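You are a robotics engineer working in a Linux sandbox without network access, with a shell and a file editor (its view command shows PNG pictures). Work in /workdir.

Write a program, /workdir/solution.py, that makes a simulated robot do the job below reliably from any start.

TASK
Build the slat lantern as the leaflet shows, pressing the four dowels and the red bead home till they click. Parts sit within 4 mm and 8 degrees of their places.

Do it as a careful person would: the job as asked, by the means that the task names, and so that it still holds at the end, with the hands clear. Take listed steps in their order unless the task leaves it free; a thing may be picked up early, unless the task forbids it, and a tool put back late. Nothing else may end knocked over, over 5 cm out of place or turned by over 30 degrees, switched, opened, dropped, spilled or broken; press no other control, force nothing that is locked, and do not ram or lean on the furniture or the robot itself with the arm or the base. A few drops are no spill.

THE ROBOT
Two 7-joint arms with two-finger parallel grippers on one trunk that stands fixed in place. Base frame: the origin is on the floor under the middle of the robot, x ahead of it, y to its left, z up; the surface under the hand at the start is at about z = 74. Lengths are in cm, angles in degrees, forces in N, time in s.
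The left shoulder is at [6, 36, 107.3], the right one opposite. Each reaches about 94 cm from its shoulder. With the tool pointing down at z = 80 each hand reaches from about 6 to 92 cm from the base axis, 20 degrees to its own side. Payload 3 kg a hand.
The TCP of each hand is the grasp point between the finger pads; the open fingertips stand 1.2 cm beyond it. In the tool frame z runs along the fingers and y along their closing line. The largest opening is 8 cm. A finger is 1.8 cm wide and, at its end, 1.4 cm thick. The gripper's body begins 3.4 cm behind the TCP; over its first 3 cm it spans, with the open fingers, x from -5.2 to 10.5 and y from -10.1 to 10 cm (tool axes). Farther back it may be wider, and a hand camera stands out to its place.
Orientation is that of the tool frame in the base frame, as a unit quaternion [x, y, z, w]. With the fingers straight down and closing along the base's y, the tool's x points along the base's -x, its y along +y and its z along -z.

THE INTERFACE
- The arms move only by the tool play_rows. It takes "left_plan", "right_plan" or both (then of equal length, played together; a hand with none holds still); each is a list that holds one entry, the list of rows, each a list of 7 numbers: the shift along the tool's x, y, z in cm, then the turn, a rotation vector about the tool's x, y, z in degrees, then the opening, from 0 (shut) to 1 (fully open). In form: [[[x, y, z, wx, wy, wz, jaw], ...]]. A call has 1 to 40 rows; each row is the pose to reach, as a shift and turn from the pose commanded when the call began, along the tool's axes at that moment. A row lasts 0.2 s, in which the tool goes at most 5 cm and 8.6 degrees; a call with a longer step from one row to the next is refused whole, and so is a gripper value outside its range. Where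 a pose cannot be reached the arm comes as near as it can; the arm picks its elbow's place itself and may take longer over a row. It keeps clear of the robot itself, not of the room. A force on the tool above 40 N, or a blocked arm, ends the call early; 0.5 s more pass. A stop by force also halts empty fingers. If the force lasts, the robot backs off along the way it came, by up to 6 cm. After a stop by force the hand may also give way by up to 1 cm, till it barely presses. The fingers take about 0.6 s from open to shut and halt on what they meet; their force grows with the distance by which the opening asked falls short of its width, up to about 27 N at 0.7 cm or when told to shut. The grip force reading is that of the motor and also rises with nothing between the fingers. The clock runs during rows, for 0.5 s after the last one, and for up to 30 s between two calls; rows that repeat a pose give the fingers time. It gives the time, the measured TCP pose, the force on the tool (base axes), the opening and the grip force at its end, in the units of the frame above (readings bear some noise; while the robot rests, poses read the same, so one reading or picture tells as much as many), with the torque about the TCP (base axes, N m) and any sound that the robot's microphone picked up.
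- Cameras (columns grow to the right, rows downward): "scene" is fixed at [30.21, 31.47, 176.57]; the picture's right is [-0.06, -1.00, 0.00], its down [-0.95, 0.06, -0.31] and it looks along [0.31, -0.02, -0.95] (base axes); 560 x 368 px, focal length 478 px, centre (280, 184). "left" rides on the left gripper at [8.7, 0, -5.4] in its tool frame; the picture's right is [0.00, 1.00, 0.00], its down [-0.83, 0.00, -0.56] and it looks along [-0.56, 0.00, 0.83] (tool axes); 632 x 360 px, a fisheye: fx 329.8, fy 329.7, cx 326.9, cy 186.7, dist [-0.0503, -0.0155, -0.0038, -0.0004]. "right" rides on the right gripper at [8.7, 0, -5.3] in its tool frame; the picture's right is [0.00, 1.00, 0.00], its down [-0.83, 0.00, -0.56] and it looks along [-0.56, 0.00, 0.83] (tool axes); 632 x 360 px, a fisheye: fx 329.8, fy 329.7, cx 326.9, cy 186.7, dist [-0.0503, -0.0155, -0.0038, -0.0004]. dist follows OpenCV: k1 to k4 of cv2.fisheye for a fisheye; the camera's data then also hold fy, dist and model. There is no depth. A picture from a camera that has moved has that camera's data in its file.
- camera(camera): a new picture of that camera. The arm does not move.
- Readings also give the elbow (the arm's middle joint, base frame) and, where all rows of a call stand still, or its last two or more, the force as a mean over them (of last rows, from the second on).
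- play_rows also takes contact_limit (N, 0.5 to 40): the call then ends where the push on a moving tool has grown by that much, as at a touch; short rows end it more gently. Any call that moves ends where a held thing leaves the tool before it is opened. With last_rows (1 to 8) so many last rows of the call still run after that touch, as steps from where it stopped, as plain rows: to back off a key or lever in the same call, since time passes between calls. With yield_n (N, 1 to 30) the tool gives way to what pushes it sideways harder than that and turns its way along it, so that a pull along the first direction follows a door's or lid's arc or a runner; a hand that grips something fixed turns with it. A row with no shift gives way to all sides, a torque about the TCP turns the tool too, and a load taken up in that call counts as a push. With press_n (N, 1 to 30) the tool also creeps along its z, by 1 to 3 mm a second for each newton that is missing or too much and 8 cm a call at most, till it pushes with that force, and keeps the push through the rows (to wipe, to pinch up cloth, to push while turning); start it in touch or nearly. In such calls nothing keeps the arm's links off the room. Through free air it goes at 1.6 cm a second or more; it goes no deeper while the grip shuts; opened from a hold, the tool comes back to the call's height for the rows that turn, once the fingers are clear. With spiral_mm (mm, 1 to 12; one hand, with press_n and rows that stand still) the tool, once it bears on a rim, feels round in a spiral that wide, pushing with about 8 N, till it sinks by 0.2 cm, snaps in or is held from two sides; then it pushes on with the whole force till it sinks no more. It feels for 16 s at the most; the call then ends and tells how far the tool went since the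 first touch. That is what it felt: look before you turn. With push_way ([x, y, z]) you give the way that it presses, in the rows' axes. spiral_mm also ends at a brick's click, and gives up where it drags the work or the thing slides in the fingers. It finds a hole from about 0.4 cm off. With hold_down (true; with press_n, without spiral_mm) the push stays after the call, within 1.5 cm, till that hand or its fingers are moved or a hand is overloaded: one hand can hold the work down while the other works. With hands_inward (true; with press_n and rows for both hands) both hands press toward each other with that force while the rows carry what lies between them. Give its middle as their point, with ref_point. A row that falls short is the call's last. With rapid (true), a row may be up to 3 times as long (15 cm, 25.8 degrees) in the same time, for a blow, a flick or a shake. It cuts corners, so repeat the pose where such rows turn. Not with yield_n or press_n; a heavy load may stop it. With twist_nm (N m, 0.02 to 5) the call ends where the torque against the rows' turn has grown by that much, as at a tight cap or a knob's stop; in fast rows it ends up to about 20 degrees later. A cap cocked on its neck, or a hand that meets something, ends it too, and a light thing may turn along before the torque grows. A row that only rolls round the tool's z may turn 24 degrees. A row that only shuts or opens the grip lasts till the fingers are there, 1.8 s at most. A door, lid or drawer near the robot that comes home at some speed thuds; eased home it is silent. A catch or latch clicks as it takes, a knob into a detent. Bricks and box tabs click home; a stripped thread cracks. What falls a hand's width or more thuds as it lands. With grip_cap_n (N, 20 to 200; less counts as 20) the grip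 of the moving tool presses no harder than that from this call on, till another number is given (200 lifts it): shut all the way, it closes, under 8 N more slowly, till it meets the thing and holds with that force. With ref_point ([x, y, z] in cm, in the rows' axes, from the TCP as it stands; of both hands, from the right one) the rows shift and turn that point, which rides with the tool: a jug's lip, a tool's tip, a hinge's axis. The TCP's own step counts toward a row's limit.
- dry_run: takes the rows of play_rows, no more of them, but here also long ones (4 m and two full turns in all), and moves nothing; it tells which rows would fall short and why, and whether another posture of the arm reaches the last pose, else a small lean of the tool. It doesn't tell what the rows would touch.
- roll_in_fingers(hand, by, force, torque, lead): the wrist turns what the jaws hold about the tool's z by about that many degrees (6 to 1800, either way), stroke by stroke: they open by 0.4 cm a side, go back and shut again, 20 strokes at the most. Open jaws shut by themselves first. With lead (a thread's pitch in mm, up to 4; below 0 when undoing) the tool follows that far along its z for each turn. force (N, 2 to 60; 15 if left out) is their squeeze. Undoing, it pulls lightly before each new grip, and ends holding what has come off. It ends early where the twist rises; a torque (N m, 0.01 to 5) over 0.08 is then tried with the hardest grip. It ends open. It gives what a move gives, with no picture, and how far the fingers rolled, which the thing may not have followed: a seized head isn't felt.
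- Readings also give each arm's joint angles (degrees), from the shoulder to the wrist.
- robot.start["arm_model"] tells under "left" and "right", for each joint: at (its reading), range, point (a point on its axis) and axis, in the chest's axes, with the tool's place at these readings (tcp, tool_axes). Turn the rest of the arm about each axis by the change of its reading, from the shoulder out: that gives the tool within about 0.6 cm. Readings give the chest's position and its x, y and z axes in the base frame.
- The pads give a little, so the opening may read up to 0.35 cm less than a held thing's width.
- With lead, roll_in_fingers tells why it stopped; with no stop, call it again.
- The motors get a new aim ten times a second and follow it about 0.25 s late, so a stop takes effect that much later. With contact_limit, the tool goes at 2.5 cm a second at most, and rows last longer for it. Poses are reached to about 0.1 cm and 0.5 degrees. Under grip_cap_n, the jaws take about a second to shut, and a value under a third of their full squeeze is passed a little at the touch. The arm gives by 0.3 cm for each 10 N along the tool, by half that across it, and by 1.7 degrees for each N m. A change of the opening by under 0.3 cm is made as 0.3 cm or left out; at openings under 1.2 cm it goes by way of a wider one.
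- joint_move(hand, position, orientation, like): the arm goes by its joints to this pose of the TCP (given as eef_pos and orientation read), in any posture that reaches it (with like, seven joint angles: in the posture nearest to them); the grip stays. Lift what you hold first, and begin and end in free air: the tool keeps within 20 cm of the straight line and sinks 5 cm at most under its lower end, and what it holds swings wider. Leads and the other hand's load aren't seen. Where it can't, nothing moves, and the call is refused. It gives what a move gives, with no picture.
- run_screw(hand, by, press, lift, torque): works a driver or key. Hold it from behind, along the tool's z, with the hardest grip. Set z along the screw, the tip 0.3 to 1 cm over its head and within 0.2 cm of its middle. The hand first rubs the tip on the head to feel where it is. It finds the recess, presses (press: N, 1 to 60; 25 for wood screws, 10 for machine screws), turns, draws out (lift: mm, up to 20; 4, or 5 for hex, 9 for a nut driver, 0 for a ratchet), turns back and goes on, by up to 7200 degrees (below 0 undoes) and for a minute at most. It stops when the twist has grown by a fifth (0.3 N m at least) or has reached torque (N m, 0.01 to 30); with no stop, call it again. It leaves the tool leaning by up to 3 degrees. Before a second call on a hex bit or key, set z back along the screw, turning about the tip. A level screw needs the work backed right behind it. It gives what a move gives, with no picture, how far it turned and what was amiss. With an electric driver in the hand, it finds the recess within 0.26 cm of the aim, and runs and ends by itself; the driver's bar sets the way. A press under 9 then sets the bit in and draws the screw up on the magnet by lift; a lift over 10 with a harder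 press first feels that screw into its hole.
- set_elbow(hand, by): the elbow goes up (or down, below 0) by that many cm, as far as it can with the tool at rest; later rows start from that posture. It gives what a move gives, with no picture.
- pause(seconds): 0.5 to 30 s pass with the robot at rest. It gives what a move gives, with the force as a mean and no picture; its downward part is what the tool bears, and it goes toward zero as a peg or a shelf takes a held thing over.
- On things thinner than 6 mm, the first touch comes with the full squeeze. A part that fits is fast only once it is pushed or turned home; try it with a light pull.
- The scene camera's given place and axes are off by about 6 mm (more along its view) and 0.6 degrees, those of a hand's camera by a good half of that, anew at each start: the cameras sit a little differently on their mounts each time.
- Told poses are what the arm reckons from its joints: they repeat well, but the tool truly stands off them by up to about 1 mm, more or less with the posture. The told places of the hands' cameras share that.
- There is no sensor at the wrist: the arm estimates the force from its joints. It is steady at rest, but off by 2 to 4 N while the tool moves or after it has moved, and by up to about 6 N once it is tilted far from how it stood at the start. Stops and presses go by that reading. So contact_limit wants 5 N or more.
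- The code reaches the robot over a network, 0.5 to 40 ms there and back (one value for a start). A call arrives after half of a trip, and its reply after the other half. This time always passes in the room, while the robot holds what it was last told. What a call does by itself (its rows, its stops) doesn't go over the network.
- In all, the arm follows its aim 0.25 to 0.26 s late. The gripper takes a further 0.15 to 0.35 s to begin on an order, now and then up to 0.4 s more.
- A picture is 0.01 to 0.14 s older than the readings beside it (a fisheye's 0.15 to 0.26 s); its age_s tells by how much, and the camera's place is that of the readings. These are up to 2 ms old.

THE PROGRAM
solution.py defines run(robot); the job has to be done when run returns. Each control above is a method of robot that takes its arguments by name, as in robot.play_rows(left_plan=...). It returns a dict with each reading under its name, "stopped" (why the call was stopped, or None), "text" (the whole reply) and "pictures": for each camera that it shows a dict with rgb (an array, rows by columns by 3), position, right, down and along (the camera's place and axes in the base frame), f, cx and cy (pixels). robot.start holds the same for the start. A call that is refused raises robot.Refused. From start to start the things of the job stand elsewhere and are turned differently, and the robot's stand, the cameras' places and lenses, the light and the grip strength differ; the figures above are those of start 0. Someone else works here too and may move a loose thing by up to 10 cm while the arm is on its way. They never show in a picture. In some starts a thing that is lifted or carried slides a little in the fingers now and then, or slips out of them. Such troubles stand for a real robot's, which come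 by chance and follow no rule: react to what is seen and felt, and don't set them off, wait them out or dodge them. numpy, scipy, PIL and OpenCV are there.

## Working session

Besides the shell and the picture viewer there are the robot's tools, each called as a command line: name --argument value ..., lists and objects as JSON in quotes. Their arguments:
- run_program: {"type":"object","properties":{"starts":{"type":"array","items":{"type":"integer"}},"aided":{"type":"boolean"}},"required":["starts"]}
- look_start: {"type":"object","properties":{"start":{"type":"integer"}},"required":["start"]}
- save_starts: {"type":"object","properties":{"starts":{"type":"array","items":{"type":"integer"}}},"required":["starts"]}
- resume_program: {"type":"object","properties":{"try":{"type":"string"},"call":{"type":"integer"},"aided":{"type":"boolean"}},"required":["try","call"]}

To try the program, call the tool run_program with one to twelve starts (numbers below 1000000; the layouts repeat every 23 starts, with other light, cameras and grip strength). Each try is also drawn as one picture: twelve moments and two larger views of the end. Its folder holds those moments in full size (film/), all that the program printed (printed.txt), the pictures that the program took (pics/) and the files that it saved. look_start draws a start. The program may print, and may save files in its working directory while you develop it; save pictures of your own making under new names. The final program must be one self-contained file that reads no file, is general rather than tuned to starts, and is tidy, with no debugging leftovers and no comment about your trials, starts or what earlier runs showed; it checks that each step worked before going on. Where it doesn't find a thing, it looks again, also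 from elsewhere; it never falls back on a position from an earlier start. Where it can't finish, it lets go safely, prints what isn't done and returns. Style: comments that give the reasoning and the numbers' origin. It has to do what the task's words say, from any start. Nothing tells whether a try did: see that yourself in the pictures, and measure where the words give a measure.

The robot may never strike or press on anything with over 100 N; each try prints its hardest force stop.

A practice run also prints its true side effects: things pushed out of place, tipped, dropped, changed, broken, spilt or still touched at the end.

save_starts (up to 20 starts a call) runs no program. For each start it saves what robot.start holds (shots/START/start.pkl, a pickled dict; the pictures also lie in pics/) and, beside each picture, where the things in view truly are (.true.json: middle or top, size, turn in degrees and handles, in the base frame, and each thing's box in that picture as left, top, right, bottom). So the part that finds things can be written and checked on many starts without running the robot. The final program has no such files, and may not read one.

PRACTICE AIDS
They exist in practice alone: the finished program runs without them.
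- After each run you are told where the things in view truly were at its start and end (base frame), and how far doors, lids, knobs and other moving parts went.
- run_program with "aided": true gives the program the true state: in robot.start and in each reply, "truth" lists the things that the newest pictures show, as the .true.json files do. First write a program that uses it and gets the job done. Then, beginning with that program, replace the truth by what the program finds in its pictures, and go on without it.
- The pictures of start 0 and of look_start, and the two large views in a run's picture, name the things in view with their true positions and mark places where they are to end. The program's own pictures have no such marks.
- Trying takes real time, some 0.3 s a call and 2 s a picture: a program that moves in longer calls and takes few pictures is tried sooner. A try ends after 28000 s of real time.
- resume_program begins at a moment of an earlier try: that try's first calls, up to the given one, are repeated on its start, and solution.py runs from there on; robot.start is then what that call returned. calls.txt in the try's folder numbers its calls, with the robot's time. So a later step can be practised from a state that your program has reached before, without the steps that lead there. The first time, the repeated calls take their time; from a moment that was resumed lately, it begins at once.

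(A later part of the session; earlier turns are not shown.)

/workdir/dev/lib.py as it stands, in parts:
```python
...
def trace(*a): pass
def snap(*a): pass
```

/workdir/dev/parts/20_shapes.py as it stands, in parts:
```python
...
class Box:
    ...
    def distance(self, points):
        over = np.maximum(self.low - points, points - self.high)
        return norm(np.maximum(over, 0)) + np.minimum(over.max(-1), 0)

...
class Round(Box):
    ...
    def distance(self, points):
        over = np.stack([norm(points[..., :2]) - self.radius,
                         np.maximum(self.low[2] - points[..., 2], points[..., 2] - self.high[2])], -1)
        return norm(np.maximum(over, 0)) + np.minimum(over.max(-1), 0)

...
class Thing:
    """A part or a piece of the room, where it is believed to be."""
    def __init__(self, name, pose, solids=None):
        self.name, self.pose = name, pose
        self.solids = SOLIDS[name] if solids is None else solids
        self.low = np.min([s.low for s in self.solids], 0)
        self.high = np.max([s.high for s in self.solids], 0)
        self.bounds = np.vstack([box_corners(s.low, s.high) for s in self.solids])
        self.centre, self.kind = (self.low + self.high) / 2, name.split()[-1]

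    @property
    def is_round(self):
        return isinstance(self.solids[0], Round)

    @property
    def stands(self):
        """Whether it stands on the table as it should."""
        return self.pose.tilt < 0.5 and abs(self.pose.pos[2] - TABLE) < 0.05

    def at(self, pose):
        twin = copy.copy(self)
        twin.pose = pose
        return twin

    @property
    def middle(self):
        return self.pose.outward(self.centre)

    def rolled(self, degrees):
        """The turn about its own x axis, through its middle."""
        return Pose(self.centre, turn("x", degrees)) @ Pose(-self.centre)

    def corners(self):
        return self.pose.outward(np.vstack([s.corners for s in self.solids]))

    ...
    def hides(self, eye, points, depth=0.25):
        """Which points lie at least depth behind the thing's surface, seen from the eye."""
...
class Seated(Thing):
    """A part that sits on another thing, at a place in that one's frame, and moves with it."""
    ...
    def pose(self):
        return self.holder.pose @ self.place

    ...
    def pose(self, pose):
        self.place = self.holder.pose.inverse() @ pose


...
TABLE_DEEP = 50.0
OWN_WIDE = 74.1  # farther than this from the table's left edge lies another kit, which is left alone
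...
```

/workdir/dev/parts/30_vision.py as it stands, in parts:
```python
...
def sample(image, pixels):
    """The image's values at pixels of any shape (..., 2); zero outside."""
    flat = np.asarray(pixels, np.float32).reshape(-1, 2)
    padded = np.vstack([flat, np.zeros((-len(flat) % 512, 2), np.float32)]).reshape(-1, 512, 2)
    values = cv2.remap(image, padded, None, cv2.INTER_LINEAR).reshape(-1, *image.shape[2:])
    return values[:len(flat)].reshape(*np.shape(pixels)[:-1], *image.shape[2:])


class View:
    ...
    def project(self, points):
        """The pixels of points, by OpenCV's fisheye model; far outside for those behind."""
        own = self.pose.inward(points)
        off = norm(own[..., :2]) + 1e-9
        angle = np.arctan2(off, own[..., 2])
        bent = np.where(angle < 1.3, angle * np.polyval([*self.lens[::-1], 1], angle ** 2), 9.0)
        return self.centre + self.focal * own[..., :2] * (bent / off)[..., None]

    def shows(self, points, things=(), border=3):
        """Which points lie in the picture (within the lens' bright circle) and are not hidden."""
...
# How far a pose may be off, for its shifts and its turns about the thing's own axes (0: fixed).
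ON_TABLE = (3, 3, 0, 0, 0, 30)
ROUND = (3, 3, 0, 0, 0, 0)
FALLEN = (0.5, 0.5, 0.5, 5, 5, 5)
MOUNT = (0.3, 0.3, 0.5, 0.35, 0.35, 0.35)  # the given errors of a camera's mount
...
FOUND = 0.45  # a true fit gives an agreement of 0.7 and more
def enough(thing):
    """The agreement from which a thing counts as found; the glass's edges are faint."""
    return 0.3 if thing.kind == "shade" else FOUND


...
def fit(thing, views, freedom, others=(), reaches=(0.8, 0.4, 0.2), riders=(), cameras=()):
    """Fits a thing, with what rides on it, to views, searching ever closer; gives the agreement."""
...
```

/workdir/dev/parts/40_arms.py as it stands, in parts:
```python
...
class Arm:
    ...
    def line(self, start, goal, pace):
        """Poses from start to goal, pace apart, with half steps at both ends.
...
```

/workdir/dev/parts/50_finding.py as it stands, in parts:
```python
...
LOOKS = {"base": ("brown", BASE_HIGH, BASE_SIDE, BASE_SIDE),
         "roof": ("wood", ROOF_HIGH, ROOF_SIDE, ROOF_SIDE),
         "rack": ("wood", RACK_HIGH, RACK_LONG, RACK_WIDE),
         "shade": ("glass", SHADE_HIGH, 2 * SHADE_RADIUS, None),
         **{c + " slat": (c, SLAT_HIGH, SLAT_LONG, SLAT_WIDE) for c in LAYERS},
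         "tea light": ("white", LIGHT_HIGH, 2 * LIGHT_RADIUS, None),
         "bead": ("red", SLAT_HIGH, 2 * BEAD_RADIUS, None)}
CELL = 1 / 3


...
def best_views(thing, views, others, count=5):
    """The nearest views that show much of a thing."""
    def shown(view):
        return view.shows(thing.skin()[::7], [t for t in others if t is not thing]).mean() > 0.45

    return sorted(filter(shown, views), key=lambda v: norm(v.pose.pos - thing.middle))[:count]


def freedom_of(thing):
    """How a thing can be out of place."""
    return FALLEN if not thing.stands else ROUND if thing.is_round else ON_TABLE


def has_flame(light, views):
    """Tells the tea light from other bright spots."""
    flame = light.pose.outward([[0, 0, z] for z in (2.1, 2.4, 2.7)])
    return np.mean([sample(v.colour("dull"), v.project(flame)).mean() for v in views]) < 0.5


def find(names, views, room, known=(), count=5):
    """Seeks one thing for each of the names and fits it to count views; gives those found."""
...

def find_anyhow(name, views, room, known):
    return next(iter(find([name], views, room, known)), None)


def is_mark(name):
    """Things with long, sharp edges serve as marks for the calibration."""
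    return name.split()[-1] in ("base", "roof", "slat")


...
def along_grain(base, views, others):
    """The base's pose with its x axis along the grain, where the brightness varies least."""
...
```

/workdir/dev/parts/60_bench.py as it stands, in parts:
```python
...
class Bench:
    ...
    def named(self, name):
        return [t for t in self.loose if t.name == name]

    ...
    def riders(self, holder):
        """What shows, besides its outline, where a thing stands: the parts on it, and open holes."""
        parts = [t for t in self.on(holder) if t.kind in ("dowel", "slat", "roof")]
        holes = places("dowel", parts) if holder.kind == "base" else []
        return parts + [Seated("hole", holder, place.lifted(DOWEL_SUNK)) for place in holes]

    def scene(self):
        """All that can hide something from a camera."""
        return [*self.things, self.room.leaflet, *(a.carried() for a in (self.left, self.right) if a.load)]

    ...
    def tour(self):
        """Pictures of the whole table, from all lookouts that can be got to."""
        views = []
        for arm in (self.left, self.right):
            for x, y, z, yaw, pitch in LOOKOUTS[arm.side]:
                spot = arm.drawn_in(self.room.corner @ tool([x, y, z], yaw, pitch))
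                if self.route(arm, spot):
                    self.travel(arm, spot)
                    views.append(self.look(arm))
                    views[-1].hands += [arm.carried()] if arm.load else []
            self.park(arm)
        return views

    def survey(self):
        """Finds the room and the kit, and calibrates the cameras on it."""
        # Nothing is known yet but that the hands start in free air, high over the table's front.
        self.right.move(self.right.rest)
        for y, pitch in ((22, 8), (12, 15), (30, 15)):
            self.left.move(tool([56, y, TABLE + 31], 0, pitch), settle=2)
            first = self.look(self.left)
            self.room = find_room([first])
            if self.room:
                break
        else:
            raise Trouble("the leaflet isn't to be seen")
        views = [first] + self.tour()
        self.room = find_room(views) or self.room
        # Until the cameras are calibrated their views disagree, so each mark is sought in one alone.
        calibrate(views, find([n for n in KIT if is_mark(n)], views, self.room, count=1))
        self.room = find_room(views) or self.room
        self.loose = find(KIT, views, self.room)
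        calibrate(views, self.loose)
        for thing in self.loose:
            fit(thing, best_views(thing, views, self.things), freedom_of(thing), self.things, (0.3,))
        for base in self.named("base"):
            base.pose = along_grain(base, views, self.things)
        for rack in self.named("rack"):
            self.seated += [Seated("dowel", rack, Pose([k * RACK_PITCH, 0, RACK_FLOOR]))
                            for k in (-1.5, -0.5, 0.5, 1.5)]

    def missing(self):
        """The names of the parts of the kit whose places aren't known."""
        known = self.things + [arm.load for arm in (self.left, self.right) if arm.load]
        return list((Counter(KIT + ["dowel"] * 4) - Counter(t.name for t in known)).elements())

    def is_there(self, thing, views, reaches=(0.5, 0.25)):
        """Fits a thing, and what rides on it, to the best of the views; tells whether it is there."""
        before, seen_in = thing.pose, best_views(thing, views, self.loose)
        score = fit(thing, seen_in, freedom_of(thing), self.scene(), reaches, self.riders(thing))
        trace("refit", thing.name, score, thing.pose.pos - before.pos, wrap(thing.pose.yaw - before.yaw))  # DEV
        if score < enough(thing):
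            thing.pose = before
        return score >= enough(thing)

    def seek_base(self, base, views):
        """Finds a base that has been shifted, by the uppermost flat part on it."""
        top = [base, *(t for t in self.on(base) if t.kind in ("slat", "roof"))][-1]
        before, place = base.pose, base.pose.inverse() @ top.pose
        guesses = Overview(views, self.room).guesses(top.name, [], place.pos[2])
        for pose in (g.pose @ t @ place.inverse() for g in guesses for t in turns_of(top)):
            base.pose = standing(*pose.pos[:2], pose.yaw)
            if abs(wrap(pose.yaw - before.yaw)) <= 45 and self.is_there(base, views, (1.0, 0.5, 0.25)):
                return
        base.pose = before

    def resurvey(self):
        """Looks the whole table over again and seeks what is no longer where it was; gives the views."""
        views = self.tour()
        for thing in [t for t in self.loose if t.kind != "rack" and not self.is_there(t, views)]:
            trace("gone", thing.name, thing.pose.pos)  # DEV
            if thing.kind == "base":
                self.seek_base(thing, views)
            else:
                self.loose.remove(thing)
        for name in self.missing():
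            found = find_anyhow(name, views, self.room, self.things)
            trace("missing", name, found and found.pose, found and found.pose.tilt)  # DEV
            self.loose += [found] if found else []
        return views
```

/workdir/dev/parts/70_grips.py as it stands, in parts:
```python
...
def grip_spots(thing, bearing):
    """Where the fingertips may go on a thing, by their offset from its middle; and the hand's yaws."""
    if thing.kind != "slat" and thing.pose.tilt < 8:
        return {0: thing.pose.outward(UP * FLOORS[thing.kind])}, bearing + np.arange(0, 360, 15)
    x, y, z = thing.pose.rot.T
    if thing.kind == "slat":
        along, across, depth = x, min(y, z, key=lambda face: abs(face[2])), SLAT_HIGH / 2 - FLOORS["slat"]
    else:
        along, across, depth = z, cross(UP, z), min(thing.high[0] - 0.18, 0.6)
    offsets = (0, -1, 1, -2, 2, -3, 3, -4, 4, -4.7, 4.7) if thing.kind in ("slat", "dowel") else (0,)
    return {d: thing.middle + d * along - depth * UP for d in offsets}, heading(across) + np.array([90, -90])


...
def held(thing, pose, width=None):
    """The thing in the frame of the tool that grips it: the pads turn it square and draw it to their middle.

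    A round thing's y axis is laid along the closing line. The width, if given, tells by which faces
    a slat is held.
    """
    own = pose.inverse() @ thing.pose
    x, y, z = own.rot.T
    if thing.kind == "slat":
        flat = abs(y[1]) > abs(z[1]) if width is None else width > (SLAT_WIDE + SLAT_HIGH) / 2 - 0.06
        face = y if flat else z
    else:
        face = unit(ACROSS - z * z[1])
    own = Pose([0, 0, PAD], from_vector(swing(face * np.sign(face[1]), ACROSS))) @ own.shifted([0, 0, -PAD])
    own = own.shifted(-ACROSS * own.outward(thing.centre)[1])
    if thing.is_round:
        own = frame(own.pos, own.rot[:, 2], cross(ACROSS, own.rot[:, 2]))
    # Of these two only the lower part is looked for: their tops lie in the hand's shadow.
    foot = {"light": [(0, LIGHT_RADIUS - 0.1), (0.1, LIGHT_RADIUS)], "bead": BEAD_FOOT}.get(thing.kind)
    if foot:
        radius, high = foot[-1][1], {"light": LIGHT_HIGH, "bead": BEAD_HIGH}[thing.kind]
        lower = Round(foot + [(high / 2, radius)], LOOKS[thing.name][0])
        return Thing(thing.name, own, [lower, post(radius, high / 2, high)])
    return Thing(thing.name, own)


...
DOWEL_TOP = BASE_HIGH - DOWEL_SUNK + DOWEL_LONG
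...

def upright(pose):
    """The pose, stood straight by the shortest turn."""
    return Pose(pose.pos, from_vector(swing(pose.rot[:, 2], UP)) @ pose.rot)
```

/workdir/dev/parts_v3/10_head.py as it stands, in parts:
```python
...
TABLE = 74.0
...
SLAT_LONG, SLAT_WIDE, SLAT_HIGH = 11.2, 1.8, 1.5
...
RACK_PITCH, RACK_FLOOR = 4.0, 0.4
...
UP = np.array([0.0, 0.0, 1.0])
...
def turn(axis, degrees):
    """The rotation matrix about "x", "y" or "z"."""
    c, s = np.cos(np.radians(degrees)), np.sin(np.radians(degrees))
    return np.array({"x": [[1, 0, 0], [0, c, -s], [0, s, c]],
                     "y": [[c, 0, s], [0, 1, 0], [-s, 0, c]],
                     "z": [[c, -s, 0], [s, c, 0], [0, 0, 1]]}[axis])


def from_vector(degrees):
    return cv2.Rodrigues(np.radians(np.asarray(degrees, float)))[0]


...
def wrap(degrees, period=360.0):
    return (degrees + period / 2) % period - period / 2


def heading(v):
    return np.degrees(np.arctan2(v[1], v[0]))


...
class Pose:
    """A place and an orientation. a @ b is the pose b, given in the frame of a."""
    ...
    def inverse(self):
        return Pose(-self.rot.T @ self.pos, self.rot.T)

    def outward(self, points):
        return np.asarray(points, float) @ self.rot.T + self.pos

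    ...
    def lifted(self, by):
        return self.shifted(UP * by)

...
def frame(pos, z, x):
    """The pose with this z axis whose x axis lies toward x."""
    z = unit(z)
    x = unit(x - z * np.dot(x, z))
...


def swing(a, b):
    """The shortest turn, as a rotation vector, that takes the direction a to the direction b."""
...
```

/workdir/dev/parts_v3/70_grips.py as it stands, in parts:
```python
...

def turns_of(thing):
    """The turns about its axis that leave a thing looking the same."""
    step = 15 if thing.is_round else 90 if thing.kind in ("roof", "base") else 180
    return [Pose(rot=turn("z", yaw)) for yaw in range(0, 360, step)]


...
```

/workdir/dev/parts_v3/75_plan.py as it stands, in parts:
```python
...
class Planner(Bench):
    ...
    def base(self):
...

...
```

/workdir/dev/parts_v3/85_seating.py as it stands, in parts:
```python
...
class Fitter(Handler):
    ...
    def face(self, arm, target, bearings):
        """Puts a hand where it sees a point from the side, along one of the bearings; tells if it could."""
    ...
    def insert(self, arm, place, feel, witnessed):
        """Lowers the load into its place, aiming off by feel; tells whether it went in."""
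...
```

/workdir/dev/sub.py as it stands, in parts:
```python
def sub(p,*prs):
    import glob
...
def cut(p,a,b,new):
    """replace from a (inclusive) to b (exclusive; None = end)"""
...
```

```bash
cd /workdir && cat dev/trace.py dev/build.sh dev/resume.sh dev/sub.py dev/plan_test.py dev/plan_all.sh dev/why.py dev/tr.sh; cat dev/lib.py
```

```text
import pickle as _pickle, time as _time
np.set_printoptions(precision=2, suppress=True, linewidth=200)
_log = []
_calls = [0]
def trace(*a):
    def f(x):
        if isinstance(x, Pose): return f"({x.pos[0]:.2f},{x.pos[1]:.2f},{x.pos[2]:.2f} r{np.round(to_vector(x.rot),1)})"
        if isinstance(x, (float, np.floating)): return f"{x:.2f}"
        return str(x)
    with open("trace.txt", "a") as o: o.write(f"[{_calls[0]}] " + " ".join(f(x) for x in a) + "\n")
def snap(tag, views, things):
    ims = []
    for v in views:
        im = cv2.resize(v.rgb.astype(np.uint8), None, fx=1.5, fy=1.5, interpolation=cv2.INTER_CUBIC)
        for t in things:
            for s in t.solids:
                p, n = outline(s, t.pose, v, 4); P = t.pose.outward(p)
                if len(P):
                    for u in v.project(P[v.shows(P)]): cv2.circle(im, tuple(int(k) for k in ((u + .5) * 1.5 - .5).round()), 0, (0, 255, 255), -1)
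        ims.append(im[::-1, ::-1])
    cv2.imwrite(f"s{_calls[0]:04d}_{tag.replace(' ', '_')}.jpg", np.hstack(ims)[..., ::-1], [1, 92])
def keep(b):
    _pickle.dump(dict(calls=_calls[0], mounts=[(a.camera.mount, a.camera.grey, a.jaw) for a in (b.left, b.right)], room=(b.room.corner.pos, b.room.foot.pos),
        loose=[(t.name, t.pose.pos, t.pose.rot) for t in b.loose], seated=[(t.name, t.holder.name, t.place.pos, t.place.rot) for t in b.seated]), open(f"state{_calls[0]:04d}.pkl", "wb"))
def restore(b, path):
    d = _pickle.load(open(path, "rb")); _calls[0] = d["calls"]
    for a, (m, g, j) in zip((b.left, b.right), d["mounts"]): a.camera.mount, a.camera.grey, a.jaw = m, g, j
    b.room = Room(Pose(d["room"][0]), Pose(d["room"][1]))
    b.loose = [Thing(n, Pose(p, r)) for n, p, r in d["loose"]]
    b.seated = [Seated(n, b.named(h)[0], Pose(p, r)) for n, h, p, r in d["seated"]]
class Spy:
    def __init__(s, r): s._r = r; s.start = r.start; s.Refused = r.Refused
    def __getattr__(s, n):
        def call(**k):
            _calls[0] += 1
            r = getattr(s._r, n)(**k)
            with open("replies.txt", "a") as o: o.write(f"[{_calls[0]}] {n} { {a: b for a, b in k.items() if 'plan' not in a} }\n{r['text']}\n")
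            return r
        return call
DEV_TROUBLES = 3
RESUME = None
def resumed(b):
    if RESUME: restore(b, RESUME)
    return RESUME
#!/bin/bash
# build.sh [extra files]   dev build;   build.sh final   strips the DEV lines
cd /workdir; : > solution.py
first=1; extra="$@"; [ "$1" = final ] && extra=""
for f in dev/parts/*.py $extra; do [ $first = 1 ] || printf '\n\n' >> solution.py; first=0; cat $f >> solution.py; done
if [ "$1" = final ]; then sed -i '/# DEV$/d' solution.py; else printf '\n\n' >> solution.py; cat dev/trace.py >> solution.py; fi
python3 -m py_compile solution.py && wc -l solution.py
#!/bin/bash
# resume.sh RUN CALL [extra files]: builds a solution that restores the state saved at that call
cd /workdir; r=$1; c=$2; shift 2
dev/build.sh "$@" && printf '\nRESUME = "/workdir/runs/%s/state%04d.pkl"\n' $r $c >> solution.py; ls runs/$r/state$(printf %04d $c).pkl
def sub(p,*prs):
    import glob
    p=glob.glob('/workdir/dev/parts/'+p+'*')[0];s=open(p).read()
    for a,b in zip(prs[::2],prs[1::2]):
        assert s.count(a)==1,(p,a,s.count(a));s=s.replace(a,b)
    open(p,'w').write(s)
def cut(p,a,b,new):
    """replace from a (inclusive) to b (exclusive; None = end)"""
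    import glob
    p=glob.glob('/workdir/dev/parts/'+p+'*')[0];s=open(p).read()
    assert s.count(a)==1,(p,a,s.count(a));i=s.index(a);j=len(s) if b is None else s.index(b,i+1)
    open(p,'w').write(s[:i]+new+s[j:])
import sys,time; sys.path.insert(0,'/workdir/dev')
from lib import *
class R: pass
LEAF={3:(84,19.2),14:(84,17.3)}
def walk(arm,way,pace=2.5):
    n=0
    for st in way:
        if isinstance(st,Pose):
            for p in arm.line(arm.pose,st,pace)+[st]: arm.joints=arm.linkage.follow(arm.joints,p)
            arm.pose=st
        else: arm.joints=st;n+=1
    return n
def setup(s):
    r=R();r.start=pickle.load(open(f'/workdir/shots/{s}/start.pkl','rb'))
    P=Planner(r);o=offset(s);f=LEAF.get(s,(83.4,16))
    P.room=Room(standing(51.95,51.75+o),standing(f[0],f[1]+o))
    P.loose=[t for t in truethings(s) if t.name!='dowel'];rack=Thing('rack',standing(79.5,-6.5+o,90));P.loose.append(rack)
    P.seated=[Seated('dowel',rack,Pose([k*4,0,.4])) for k in(-1.5,-.5,.5,1.5)]
    for c in SURV:
        if c%23==s: P.loose+=[Thing(n,Pose(p,r)) for n,p,r in pickle.load(open(f'/workdir/dev/cal/cal{c}.pkl','rb'))[1] if n=='bead']
    walk(P.right,[P.right.rest]);walk(P.left,[tool([56,22,105],0,8)])
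    for arm in (P.left,P.right):
        for x,y,z,yaw,pitch in LOOKOUTS[arm.side]:
            if go(P,arm,arm.drawn_in(P.room.corner@tool([x,y,z],yaw,pitch)))=='!': print('no lookout',arm.side,x,y)
        go(P,arm,arm.rest)
    return P
def go(P,arm,goal,then=()):
    w=P.route(arm,goal,then)
    if not w: walk(arm,[goal]);return '!'
    top=max(p.pos[2] for p in w if isinstance(p,Pose))-max(arm.pose.pos[2],goal.pos[2])
    n=walk(arm,w);TW.append(abs(arm.joints[2]));J6.append(arm.joints[5])
    return '~'*n+(f'^{top:.0f}' if arm.load and top>2.6 else '')
TW=[];J6=[]
def act(P,things,build,log):
    o=P.first_move(sorted(things,key=lambda t:-norm(t.pose.pos-P.left.shoulder))[:things[0].name=='dowel'],build) or P.first_move(things,build)
    if o is None: log.append(f'NONE({things[0].name}@{[tuple(t.pose.pos[:2].round(1).tolist()) for t in things]})');raise Trouble
    t=o.thing;A=o.arm;tag=f'{t.name[0]+t.name.split()[-1][0]}{"R" if A is P.right else ""}'+(f'p{o.grip.pitch}' if o.grip.pitch else '')+(f'o{o.grip.offset}' if o.grip.offset else '')
    B=P.other(A)
    if not B.pose.close_to(B.rest): tag+=go(P,B,B.rest).replace('!','!park')
    A.width=o.grip.opening
    tag+=go(P,A,approach(o.grip.pose)[0],[o.grip.pose]).replace('!','!route');walk(A,[o.grip.pose])
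    if o.action=='push':
        pu,L=o.goal;w=t.pose.rot@pu.way;e=o.grip.pose.shifted(w*(L+.3));walk(A,[e,approach(e)[0]])
        t.pose=pushed(t,pu,L).pose;log.append(f'PUSH{(w*L)[:2].round().astype(int)}{"@%.1f"%pu.spot[0] if pu.spot[0] else ""}:{tag}');return False
    load=held(t,o.grip.pose);A.width=GRIPS[t.kind][0]
    (P.loose if t in P.loose else P.seated).remove(t)
    walk(A,[lift_off(t,o.grip.pose)]);A.load=load
    try:
        if o.action=='shift':
            p=o.goal;e=p@load.pose.inverse()
            tag+=go(P,A,e.lifted(3)).replace('!','!carry');walk(A,[e,approach(e)[0]])
            t.pose=p;P.loose.append(t);log.append('SHIFT:'+tag);return False
        pl=o.goal;e=P.base.pose@pl@load.pose.inverse()
        tag+=go(P,A,e.lifted(entry(t.name)[0]+0.8-pl.pos[2])).replace('!','!carry');e=e.lifted(entry(t.name)[1]-pl.pos[2]);walk(A,[e,A.drawn_in(approach(e)[0])])
        P.seated.append(Seated(t.name,P.base,pl));log.append(tag if tag[2:] else '.');return True
    finally: A.load=None
if __name__=='__main__':
  for s in [int(a) for a in sys.argv[1:]]:
    t0=time.time();P=setup(s);log=[]
    for name in ['tea light','shade']+['dowel']*4+[c+' slat' for c in LAYERS for _ in(0,1)]+['roof','bead']:
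        try:
            for k in range(8*(name=='shade')):
                H=[t for t in P.loose if P.hemmed_in(t)]
                if not H: break
                log.append('hem')
                try: act(P,H,False,log)
                except Trouble: break
            for k in range(12):
                T=[t for t in P.things if t.name==name and t not in P.on(P.base)]
                if not T or act(P,T,True,log): break
            else: log.append('LOOP');break
        except Trouble:
            if name not in('tea light','green slat'): break
            P.loose.remove(T[0])
    print(s,f'{time.time()-t0:.0f}s tw{max(TW):.0f} j6>{min(J6):.0f}',' '.join(log),flush=True)
#!/bin/bash
cd /workdir; L="${@:-$(seq 0 22)}"
echo $L | tr ' ' '\n' | OMP_NUM_THREADS=1 xargs -P2 -I{} sh -c 'timeout 400 python3 dev/plan_test.py {} 2>&1 | tail -3 | grep . || echo {} TIMEOUT' | sort -n | sed 's/ddp12 ddp20 ddp28 ddp36/D4/'
import sys; sys.path.insert(0,'/workdir/dev')
from plan_test import *
def parts(P,A,sp,pose,w):
    out=[]
    for n,b,r in [('fing',A.finger_pair(pose,w),FINGER_ROOM)]+[(k,Thing('h',pose,[s]),BODY_ROOM) for k,s in zip('body box cam stalk link knob'.split(),HAND.solids)]+[(l.name,l,BODY_ROOM) for l in A.limbs(pose)]:
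        for t in sp.touched(b,r):
            d=min(t.distance(b.skin()).min(),b.distance(t.skin()).min());out.append(f'{n}/{t.name}:{d:.1f}')
    return out
def hard(s,name,xy):
    P=setup(s);t=min(P.named(name),key=lambda t:norm(t.pose.pos[:2]-xy));P.loose=[x for x in P.loose if x is t or x.kind!='slat'];return P,t
if __name__=='__main__':
  for s,name,xy in ((10,'yellow slat',(63,49)),(18,'red slat',(80,50))):
    P,t=hard(s,name,xy);A=P.left;sp=P.space();print(s,t.pose.pos,t.pose.yaw)
    A.reaches0=A.reaches;A.reaches=lambda p:True
    for pu in pushes(t):
        w=t.pose.rot@pu.way
        if w[1]>-.95 or (s==18 and t.pose.outward(pu.spot)[0]>81): continue
        for h in hooks(t,A,pu):
            yaw=heading(-h.pose.rot[:,0])
            if abs(wrap(yaw-90))<8 and h.pitch in(16,24,32):
                print(' ',pu.spot[0],h.pitch,f'spare {A.spare(h.pose):.1f} roll {A.roll(h.pose):.0f}',parts(P,A,sp,h.pose,0),parts(P,A,sp,approach(h.pose)[0],0))
#!/bin/bash
# tr.sh RUN [grep pattern]
sed 's/; the commanded pose now.*got//; s/the force on the tool changed by as much as was asked/touch/; s/stopped in row \([0-9]*\) (\(left\|right\) hand):/stop@\1/' /workdir/runs/$1*/trace.txt | grep -E "${2:-.}" | cut -c1-${3:-260}
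import glob,sys
sys.path.insert(0,'/workdir/dev')
for _f in sorted(glob.glob('/workdir/dev/parts/*.py')): exec(compile(open(_f).read(),_f,'exec'))
from data import truth,offset,SURV,pics
from PIL import Image
np.set_printoptions(precision=3,suppress=True,linewidth=200)
NOM=Pose([8.66,0,-5.29],np.array([[0,1,0],[-0.8272,0,-0.5619],[-0.5619,0,0.8272]]).T)
def mkview(c,cams,width=8):
    v=View(c,cams[c['side']]); tool=v.told@NOM.inverse()
    v.hands=[fingers(width,0.2).at(tool)]; v.file=c['file']; return v
def truethings(s):
    out=[]
    for t in truth(s):
        n=t['name'].replace('lantern ','').replace('battery ','').replace('cut bottle ','')
        out.append(Thing(n,standing(t['centre'][0],t['centre'][1],t['yaw'],t['foot_top_z'][0])))
    return out
def draw(view,things,k=2,edges=(),others=()):
    im=cv2.resize(view.rgb.astype(np.uint8),None,fx=k,fy=k,interpolation=cv2.INTER_CUBIC)
    for t in things:
        for s in t.solids:
            p,n=outline(s,t.pose,view,3);P=t.pose.outward(p);P=P[view.shows(P,[o for o in others if o is not t])]
            for u in view.project(P): cv2.circle(im,tuple(((u+.5)*k-.5).round().astype(int)),0 if k<2 else 1,(0,255,255),-1)
    for e in edges:
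        if e.view is view:
            for u in e.pixels: cv2.circle(im,tuple(((u+.5)*k-.5).round().astype(int)),1,(255,0,255),-1)
    return im
def crop(view,im,P,k,r=100):
    u=((view.project(P)+.5)*k).astype(int);im=np.pad(im,((r,r),(r,r),(0,0)));u=np.clip(u,0,[im.shape[1]-2*r,im.shape[0]-2*r]);return im[u[1]:u[1]+2*r,u[0]:u[0]+2*r]
def sheet(ims,cols,path='/workdir/v/a.png',rot=True):
    ims=[i[::-1,::-1] if rot else i for i in ims];h=max(i.shape[0] for i in ims);w=max(i.shape[1] for i in ims)
    W=np.zeros((h*((len(ims)+cols-1)//cols),w*cols,3),np.uint8)
    for k,i in enumerate(ims): W[k//cols*h:k//cols*h+i.shape[0],k%cols*w:k%cols*w+i.shape[1]]=i
    Image.fromarray(W).save(path)
import pickle
def calibrated(s):
    m,T=pickle.load(open(f'/workdir/dev/cal/cal{s}.pkl','rb'))
    cams={'left':Camera(),'right':Camera()}
    for k in cams: cams[k].mount=m[k]
    return cams,[mkview(c,cams) for c in pics(f'007_start{s}')],[Thing(n,Pose(p,r)) for n,p,r in T]
def rect(v,pose,hx,hy,res):
    X,Y=np.meshgrid(np.arange(-hx,hx,1/res),np.arange(-hy,hy,1/res))
    return sample(v.rgb,v.project(pose.outward(np.stack([X,Y,0*X],-1)))).astype(np.uint8).copy()
def side(v,p,hx,z0,z1,res,grid=1,yaw=None):
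    """vertical plane through p facing the camera, with a cm grid"""
    d=np.array(p,float)-v.pose.pos;a=heading(d)-90 if yaw is None else yaw;u=turn('z',a)[:,0]
    X,Z=np.meshgrid(np.arange(-hx,hx,1/res),np.arange(z1,z0,-1/res))
    im=sample(v.rgb,v.project(np.array(p,float)+X[...,None]*u+Z[...,None]*UP)).astype(np.uint8).copy()
    for x in np.arange(-int(hx),hx,grid): im[::4,int(round((x+hx)*res))%im.shape[1]]=(0,255,255)
    for z in np.arange(0,z1,grid): im[int(round((z1-z)*res))%im.shape[0],::4]=(0,255,255)
    return im
def vray(v,uv):
    d=(np.array(uv,float)-v.centre)/v.focal;td=norm(d);th=td
    for _ in range(20): th=td/np.polyval([*v.lens[::-1],1],th*th)
    return v.pose.rot@np.r_[np.sin(th)*d/td,np.cos(th)]
def vtri(obs):
    A=np.zeros((3,3));b=np.zeros(3)
    for v,uv in obs:
        d=vray(v,uv);M=np.eye(3)-np.outer(d,d);A+=M;b+=M@v.pose.pos
    return np.linalg.solve(A,b)
def vonz(v,uv,z):
    d=vray(v,uv);return v.pose.pos+d*(z-v.pose.pos[2])/d[2]
import json,os
def ld(f):
    c=json.load(open(f[:-4]+'.json'));c['rgb']=np.array(Image.open(f).convert('RGB'));c['file']=f;c['side']='left' if 'left' in os.path.basename(f) else 'right';return c
def state(path):
    st=pickle.load(open(path,'rb'));cams={'left':Camera(),'right':Camera()}
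    for k,m in zip(cams,st['mounts']): cams[k].mount,cams[k].grey=m[0],m[1]
    return st,cams
def runpics(run,side='*'): return sorted(glob.glob(f'/workdir/runs/{run}/pics/*_{side}.png'))
def callpics(run):
    """call number -> picture file"""
    cs=[int(l.split()[0]) for l in open(f'/workdir/runs/{run}/calls.txt') if ' camera' in l]
    fs=sorted([f for f in glob.glob(f'/workdir/runs/{run}/pics/*.png') if not os.path.basename(f).startswith('000')],key=lambda f:int(os.path.basename(f).split('_')[0]))
    return dict(zip(cs[len(cs)-len(fs):],fs))
def laststate(run,call):
    fs=[f for f in sorted(glob.glob(f'/workdir/runs/{run}/state*.pkl')) if int(f[-8:-4])<=call]
    return state(fs[-1])
def callview(run,call,width=8):
    st,cams=laststate(run,call);return mkview(ld(callpics(run)[call]),cams,width)
def statethings(st):
    L=[Thing(n,Pose(p,r)) for n,p,r in st['loose']]
    return L,[Seated(n,[t for t in L if t.name==h][0],Pose(p,r)) for n,h,p,r in st['seated']]
import re as _re
class _R: pass
def reading(run,call,side):
    """last joints, pose, width of an arm up to a call"""
    txt=open(f'/workdir/runs/{run}/replies.txt').read();best=None
    for m in _re.finditer(r'^\[(\d+)\] (.*?)(?=^\[\d+\] |\Z)',txt,_re.S|_re.M):
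        if int(m.group(1))<=call and f'{side}_joint angles' in m.group(2): best=m.group(2)
    g=lambda k:np.array(eval(_re.search(side+'_'+k+r': (.*)',best).group(1)),float)
    return g('joint angles'),Pose(g('eef_pos'),Rotation.from_quat(g('orientation')).as_matrix()),float(g('width'))
def builder(run,call):
    """a Builder without a robot, as it stood at a call"""
    s=int(run.split('start')[1])%23;r=_R();r.start=pickle.load(open(f'/workdir/shots/{s}/start.pkl','rb'))
    b=Builder(r);st,cams=laststate(run,call);b.loose,b.seated=statethings(st);b.room=Room(Pose(st['room'][0]),Pose(st['room'][1]))
    for a in (b.left,b.right):
        a.camera=cams[a.side];a.joints,a.pose,a.width=reading(run,call,a.side)
    return b
def trace(*a): pass
def snap(*a): pass
```

```bash
cd /workdir
cat > /tmp/e1.py <<'E'
import sys; sys.path.insert(0,'/workdir/dev')
from sub import *
cut('20','''    @property
    def stands(self):''','''    def at(self, pose):''','''    @property
    def rests(self):
        """Whether it rests squarely on the table, whichever side is up."""
        return np.abs(self.pose.rot[2]).max() > 0.9999 and abs(self.lowest - TABLE) < 0.05

    @property
    def stands(self):
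        return self.rests and self.pose.tilt < 1

    @property
    def lowest(self):
        return self.pose.outward(self.bounds)[:, 2].min()

''')
cut('20','''    def rolled(self, degrees):''','''    def corners(self):''','''    def turned(self, rot):
        """The thing, turned in its own axes about its middle."""
        return self.at(self.pose @ Pose(self.centre, rot) @ Pose(-self.centre))

    def laid(self, point, rot):
        """The thing on the table, in an orientation, with its middle over a point."""
        twin = self.at(Pose(point, rot) @ Pose(-self.centre))
        return twin.at(twin.pose.lifted(TABLE - twin.lowest))

''')
sub('20','''def turns_of(thing):''','''# How a thing can rest: as it should, and the ways in which it may have fallen.
UPRIGHT, ON_END, ON_SIDE = np.eye(3), turn("y", -90), turn("x", 90)
OVER = turn("x", 180)  # slats and dowels are the same either way up


def turns_of(thing):''')
cut('50','def freedom_of(thing):','def has_flame','''def freedom_of(thing):
    """How a thing can be out of place: one that rests on the table can only shift and turn on it."""
    if not thing.rests:
        return ASKEW
    upward = np.abs(thing.pose.rot[2]).round()
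    return np.r_[3 * (1 - upward), 30 * upward * [1, 1, not thing.is_round]]


''')
cut('30','ON_TABLE = (3','MOUNT =','''ON_TABLE = (3, 3, 0, 0, 0, 30)
ASKEW = (0.3, 0.3, 0.3, 4, 4, 4)
''')
cut('50','def find_anyhow','def is_mark','''def carve(name, views, room, known):
    """Clouds of points in space, the largest first, that have a part's colour from all sides and
    belong to no known thing."""
    colour = "wood" if name == "dowel" else LOOKS[name][0]
    cells = np.mgrid[0:TABLE_DEEP:VOXEL, -OWN_WIDE:2:VOXEL, VOXEL:DOWEL_TOP + 3:VOXEL]
    points = room.corner.outward(cells.reshape(3, -1).T)
    coloured = np.array([sample(view.colour(colour), view.project(points)) > 0.5 for view in views])
    kept = np.flatnonzero(coloured.sum(0) >= 2)
    kept = kept[np.all([t.distance(points[kept]) > 0.3 for t in [*known, *room.furniture[1:]]], 0)]
    alike = [room.leaflet, *(t for t in known if any(s.colour == colour for s in t.solids))]
    hits, misses = np.zeros((2, len(kept)))
    for view, has_colour in zip(views, coloured[:, kept]):
        eye, seen = view.pose.pos, view.shows(points[kept], [t for t in known if t.kind != "shade"])
        behind = np.any([t.hides(eye, eye + 4 * (points[kept] - eye), 0) for t in alike], 0)
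        hits, misses = hits + (seen & has_colour & ~behind), misses + (seen & ~has_colour)
    solid = np.zeros(len(points), bool)
    solid[kept] = hits >= 2 + 3 * misses
    labels = ndimage.label(ndimage.binary_dilation(solid.reshape(cells.shape[1:]), iterations=2))[0].ravel()
    return [points[solid & (labels == label)] for label, count in Counter(labels[solid]).most_common(4) if count >= 12]


def settled(thing):
    """The thing at rest on the table, if it is nearly so."""
    if thing.kind in ("slat", "dowel") and thing.pose.tilt > 90:
        thing = thing.turned(OVER)
    if thing.is_round and thing.pose.tilt > 8:
        thing = thing.turned(turn("z", heading(thing.pose.rot[2]) - 90))  # its y axis upward
    rot = thing.pose.rot
    axis = np.argmax(np.abs(rot[2]))
    lean = swing(rot[:, axis] * np.sign(rot[2, axis]), UP)
    laid = thing.laid(thing.middle, from_vector(lean) @ rot)
    moved = laid.pose.outward(thing.bounds) - thing.pose.outward(thing.bounds)
    return laid if np.abs(moved[:, 2]).max() < 0.45 else thing


def find_anyhow(name, views, room, known):
    """Seeks a part that may have fallen and may lie in any way, also on top of others; or gives None."""
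    others = [*known, room.leaflet]

    def fitted(thing, freedom, reaches):
        return fit(thing, best_views(thing, views, others), freedom, others, reaches)

    found = find([name], views, room, known)
    for cloud in carve(name, views, room, known) if name not in ("base", "rack", "tea light", "shade") else ():
        longest, _, thinnest = np.linalg.svd(cloud - cloud.mean(0), full_matrices=False)[2]
        part = Thing(name, Pose())
        if part.kind == "slat":
            rots = [frame(UP, UP - longest * longest[2], longest).rot @ turn("x", roll) for roll in (0, 30, 60, 90)]
        elif part.kind == "dowel":
            rots = [frame(UP, longest, thinnest).rot]
        elif part.kind == "roof":
            rots = [frame(UP, thinnest * np.sign(thinnest[2]), longest).rot @ turn("z", yaw) for yaw in (0, 30, 60)]
        else:
            rots = [UPRIGHT, *(turn("z", yaw) @ ON_SIDE for yaw in (0, 45, 90, 135))]
        for rot in rots:
            guess = part.at(Pose(cloud.mean(0), rot) @ Pose(-part.centre))
            if fitted(guess, (1.5, 1.5, 1.5, 20, 20, 20), (1.2, 0.8, 0.5, 0.3)) > FOUND:
                found.append(settled(guess))
    # Where it fits as well, a thing is rather taken to stand as it should.
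    scores = [fitted(t, freedom_of(t), (0.3,)) + 0.04 * t.stands + 0.03 * t.rests for t in found]
    trace("anyhow", name, [(round(s, 2), t.middle, round(t.pose.tilt), t.rests) for s, t in zip(scores, found)])  # DEV
    return found[np.argmax(scores)] if found and max(scores) > enough(found[0]) else None


''')
sub('50','CELL = 1 / 3\n','CELL, VOXEL = 1 / 3, 0.4\n')
# bench
sub('60','''        for base in self.named("base"):
            base.pose = along_grain(base, views, self.things)
        for rack in self.named("rack"):
            self.seated += [Seated("dowel", rack, Pose([k * RACK_PITCH, 0, RACK_FLOOR]))
                            for k in (-1.5, -0.5, 0.5, 1.5)]
''','''            self.take_in(thing, views)

    def take_in(self, thing, views):
        """Notes what goes with a thing that has been found: the base's grain, the rack's dowels."""
        if thing.kind == "base":
            thing.pose = along_grain(thing, views, self.things)
        if thing.kind == "rack":
            self.seated += [Seated("dowel", thing, Pose([k * RACK_PITCH, 0, RACK_FLOOR]))
                            for k in (-1.5, -0.5, 0.5, 1.5)]
''','''        for name in self.missing():
            found = find_anyhow(name, views, self.room, self.things)
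            trace("missing", name, found and found.pose, found and found.pose.tilt)  # DEV
            self.loose += [found] if found else []
        return views''','''        return views

    def seek(self, name, views):
        found = find_anyhow(name, views, self.room, self.things)
        trace("missing", name, found and found.pose, found and found.pose.tilt)  # DEV
        if found:
            snap("found " + name, best_views(found, views, self.things, 2) or views[:1], [found])  # DEV
            self.loose.append(found)
            self.take_in(found, views)''',
'''"""Looks the whole table over again and seeks what is no longer where it was; gives the views."""''',
'''"""Looks the whole table over again and forgets what is no longer where it was; gives the views."""''')
cut('60','    def is_there(','    def seek_base','''    def is_there(self, thing, views, reaches=(0.8, 0.4, 0.2)):
        """Fits a thing, and what rides on it, to views; tells whether it is there."""
        before = thing.pose
        score = fit(thing, views, freedom_of(thing), self.scene(), reaches, self.riders(thing))
        trace("refit", thing.name, score, thing.pose.pos - before.pos, wrap(thing.pose.yaw - before.yaw))  # DEV
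        if score < enough(thing):
            thing.pose = before
        return score >= enough(thing)

''')
sub('60','''self.is_there(base, views, (1.0, 0.5, 0.25)):''','''self.is_there(base, best_views(base, views, self.loose)):''',
'''        for thing in [t for t in self.loose if t.kind != "rack" and not self.is_there(t, views)]:
            trace''','''        for thing in [t for t in self.loose if t.kind != "rack"]:
            if self.is_there(thing, best_views(thing, views, self.loose), (0.5, 0.25)):
                continue
            trace''')
# grips
sub('70','''x, min(y, z, key=lambda face: abs(face[2])), SLAT_HIGH''','''x, y if abs(y[2]) < 0.7 else z, SLAT_HIGH''',
'''    own = pose.inverse() @ thing.pose
    x, y, z = own.rot.T
''','''    if thing.kind in ("slat", "dowel", "bead") and thing.pose.rot[:, 2] @ pose.rot[:, 2] > 0:
        thing = thing.turned(OVER)
    own = pose.inverse() @ thing.pose
    x, y, z = own.rot.T
''','''    A round thing's y axis is laid along the closing line. The width, if given, tells by which faces
    a slat is held.''','''    Its top is toward the wrist where it has a choice, and a round thing's y axis is laid along the
    closing line. The width, if given, tells by which faces a slat is held.''')
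cut('70','def upright(pose):',None,'')
E
python3 /tmp/e1.py && python3 - <<'E'
p='/workdir/dev/parts/70_grips.py';s=open(p).read().rstrip('\n')+'\n';open(p,'w').write(s)
E
grep -n "ROUND\|FALLEN\|rolled" dev/parts/*.py
```

```text
(no output)
```

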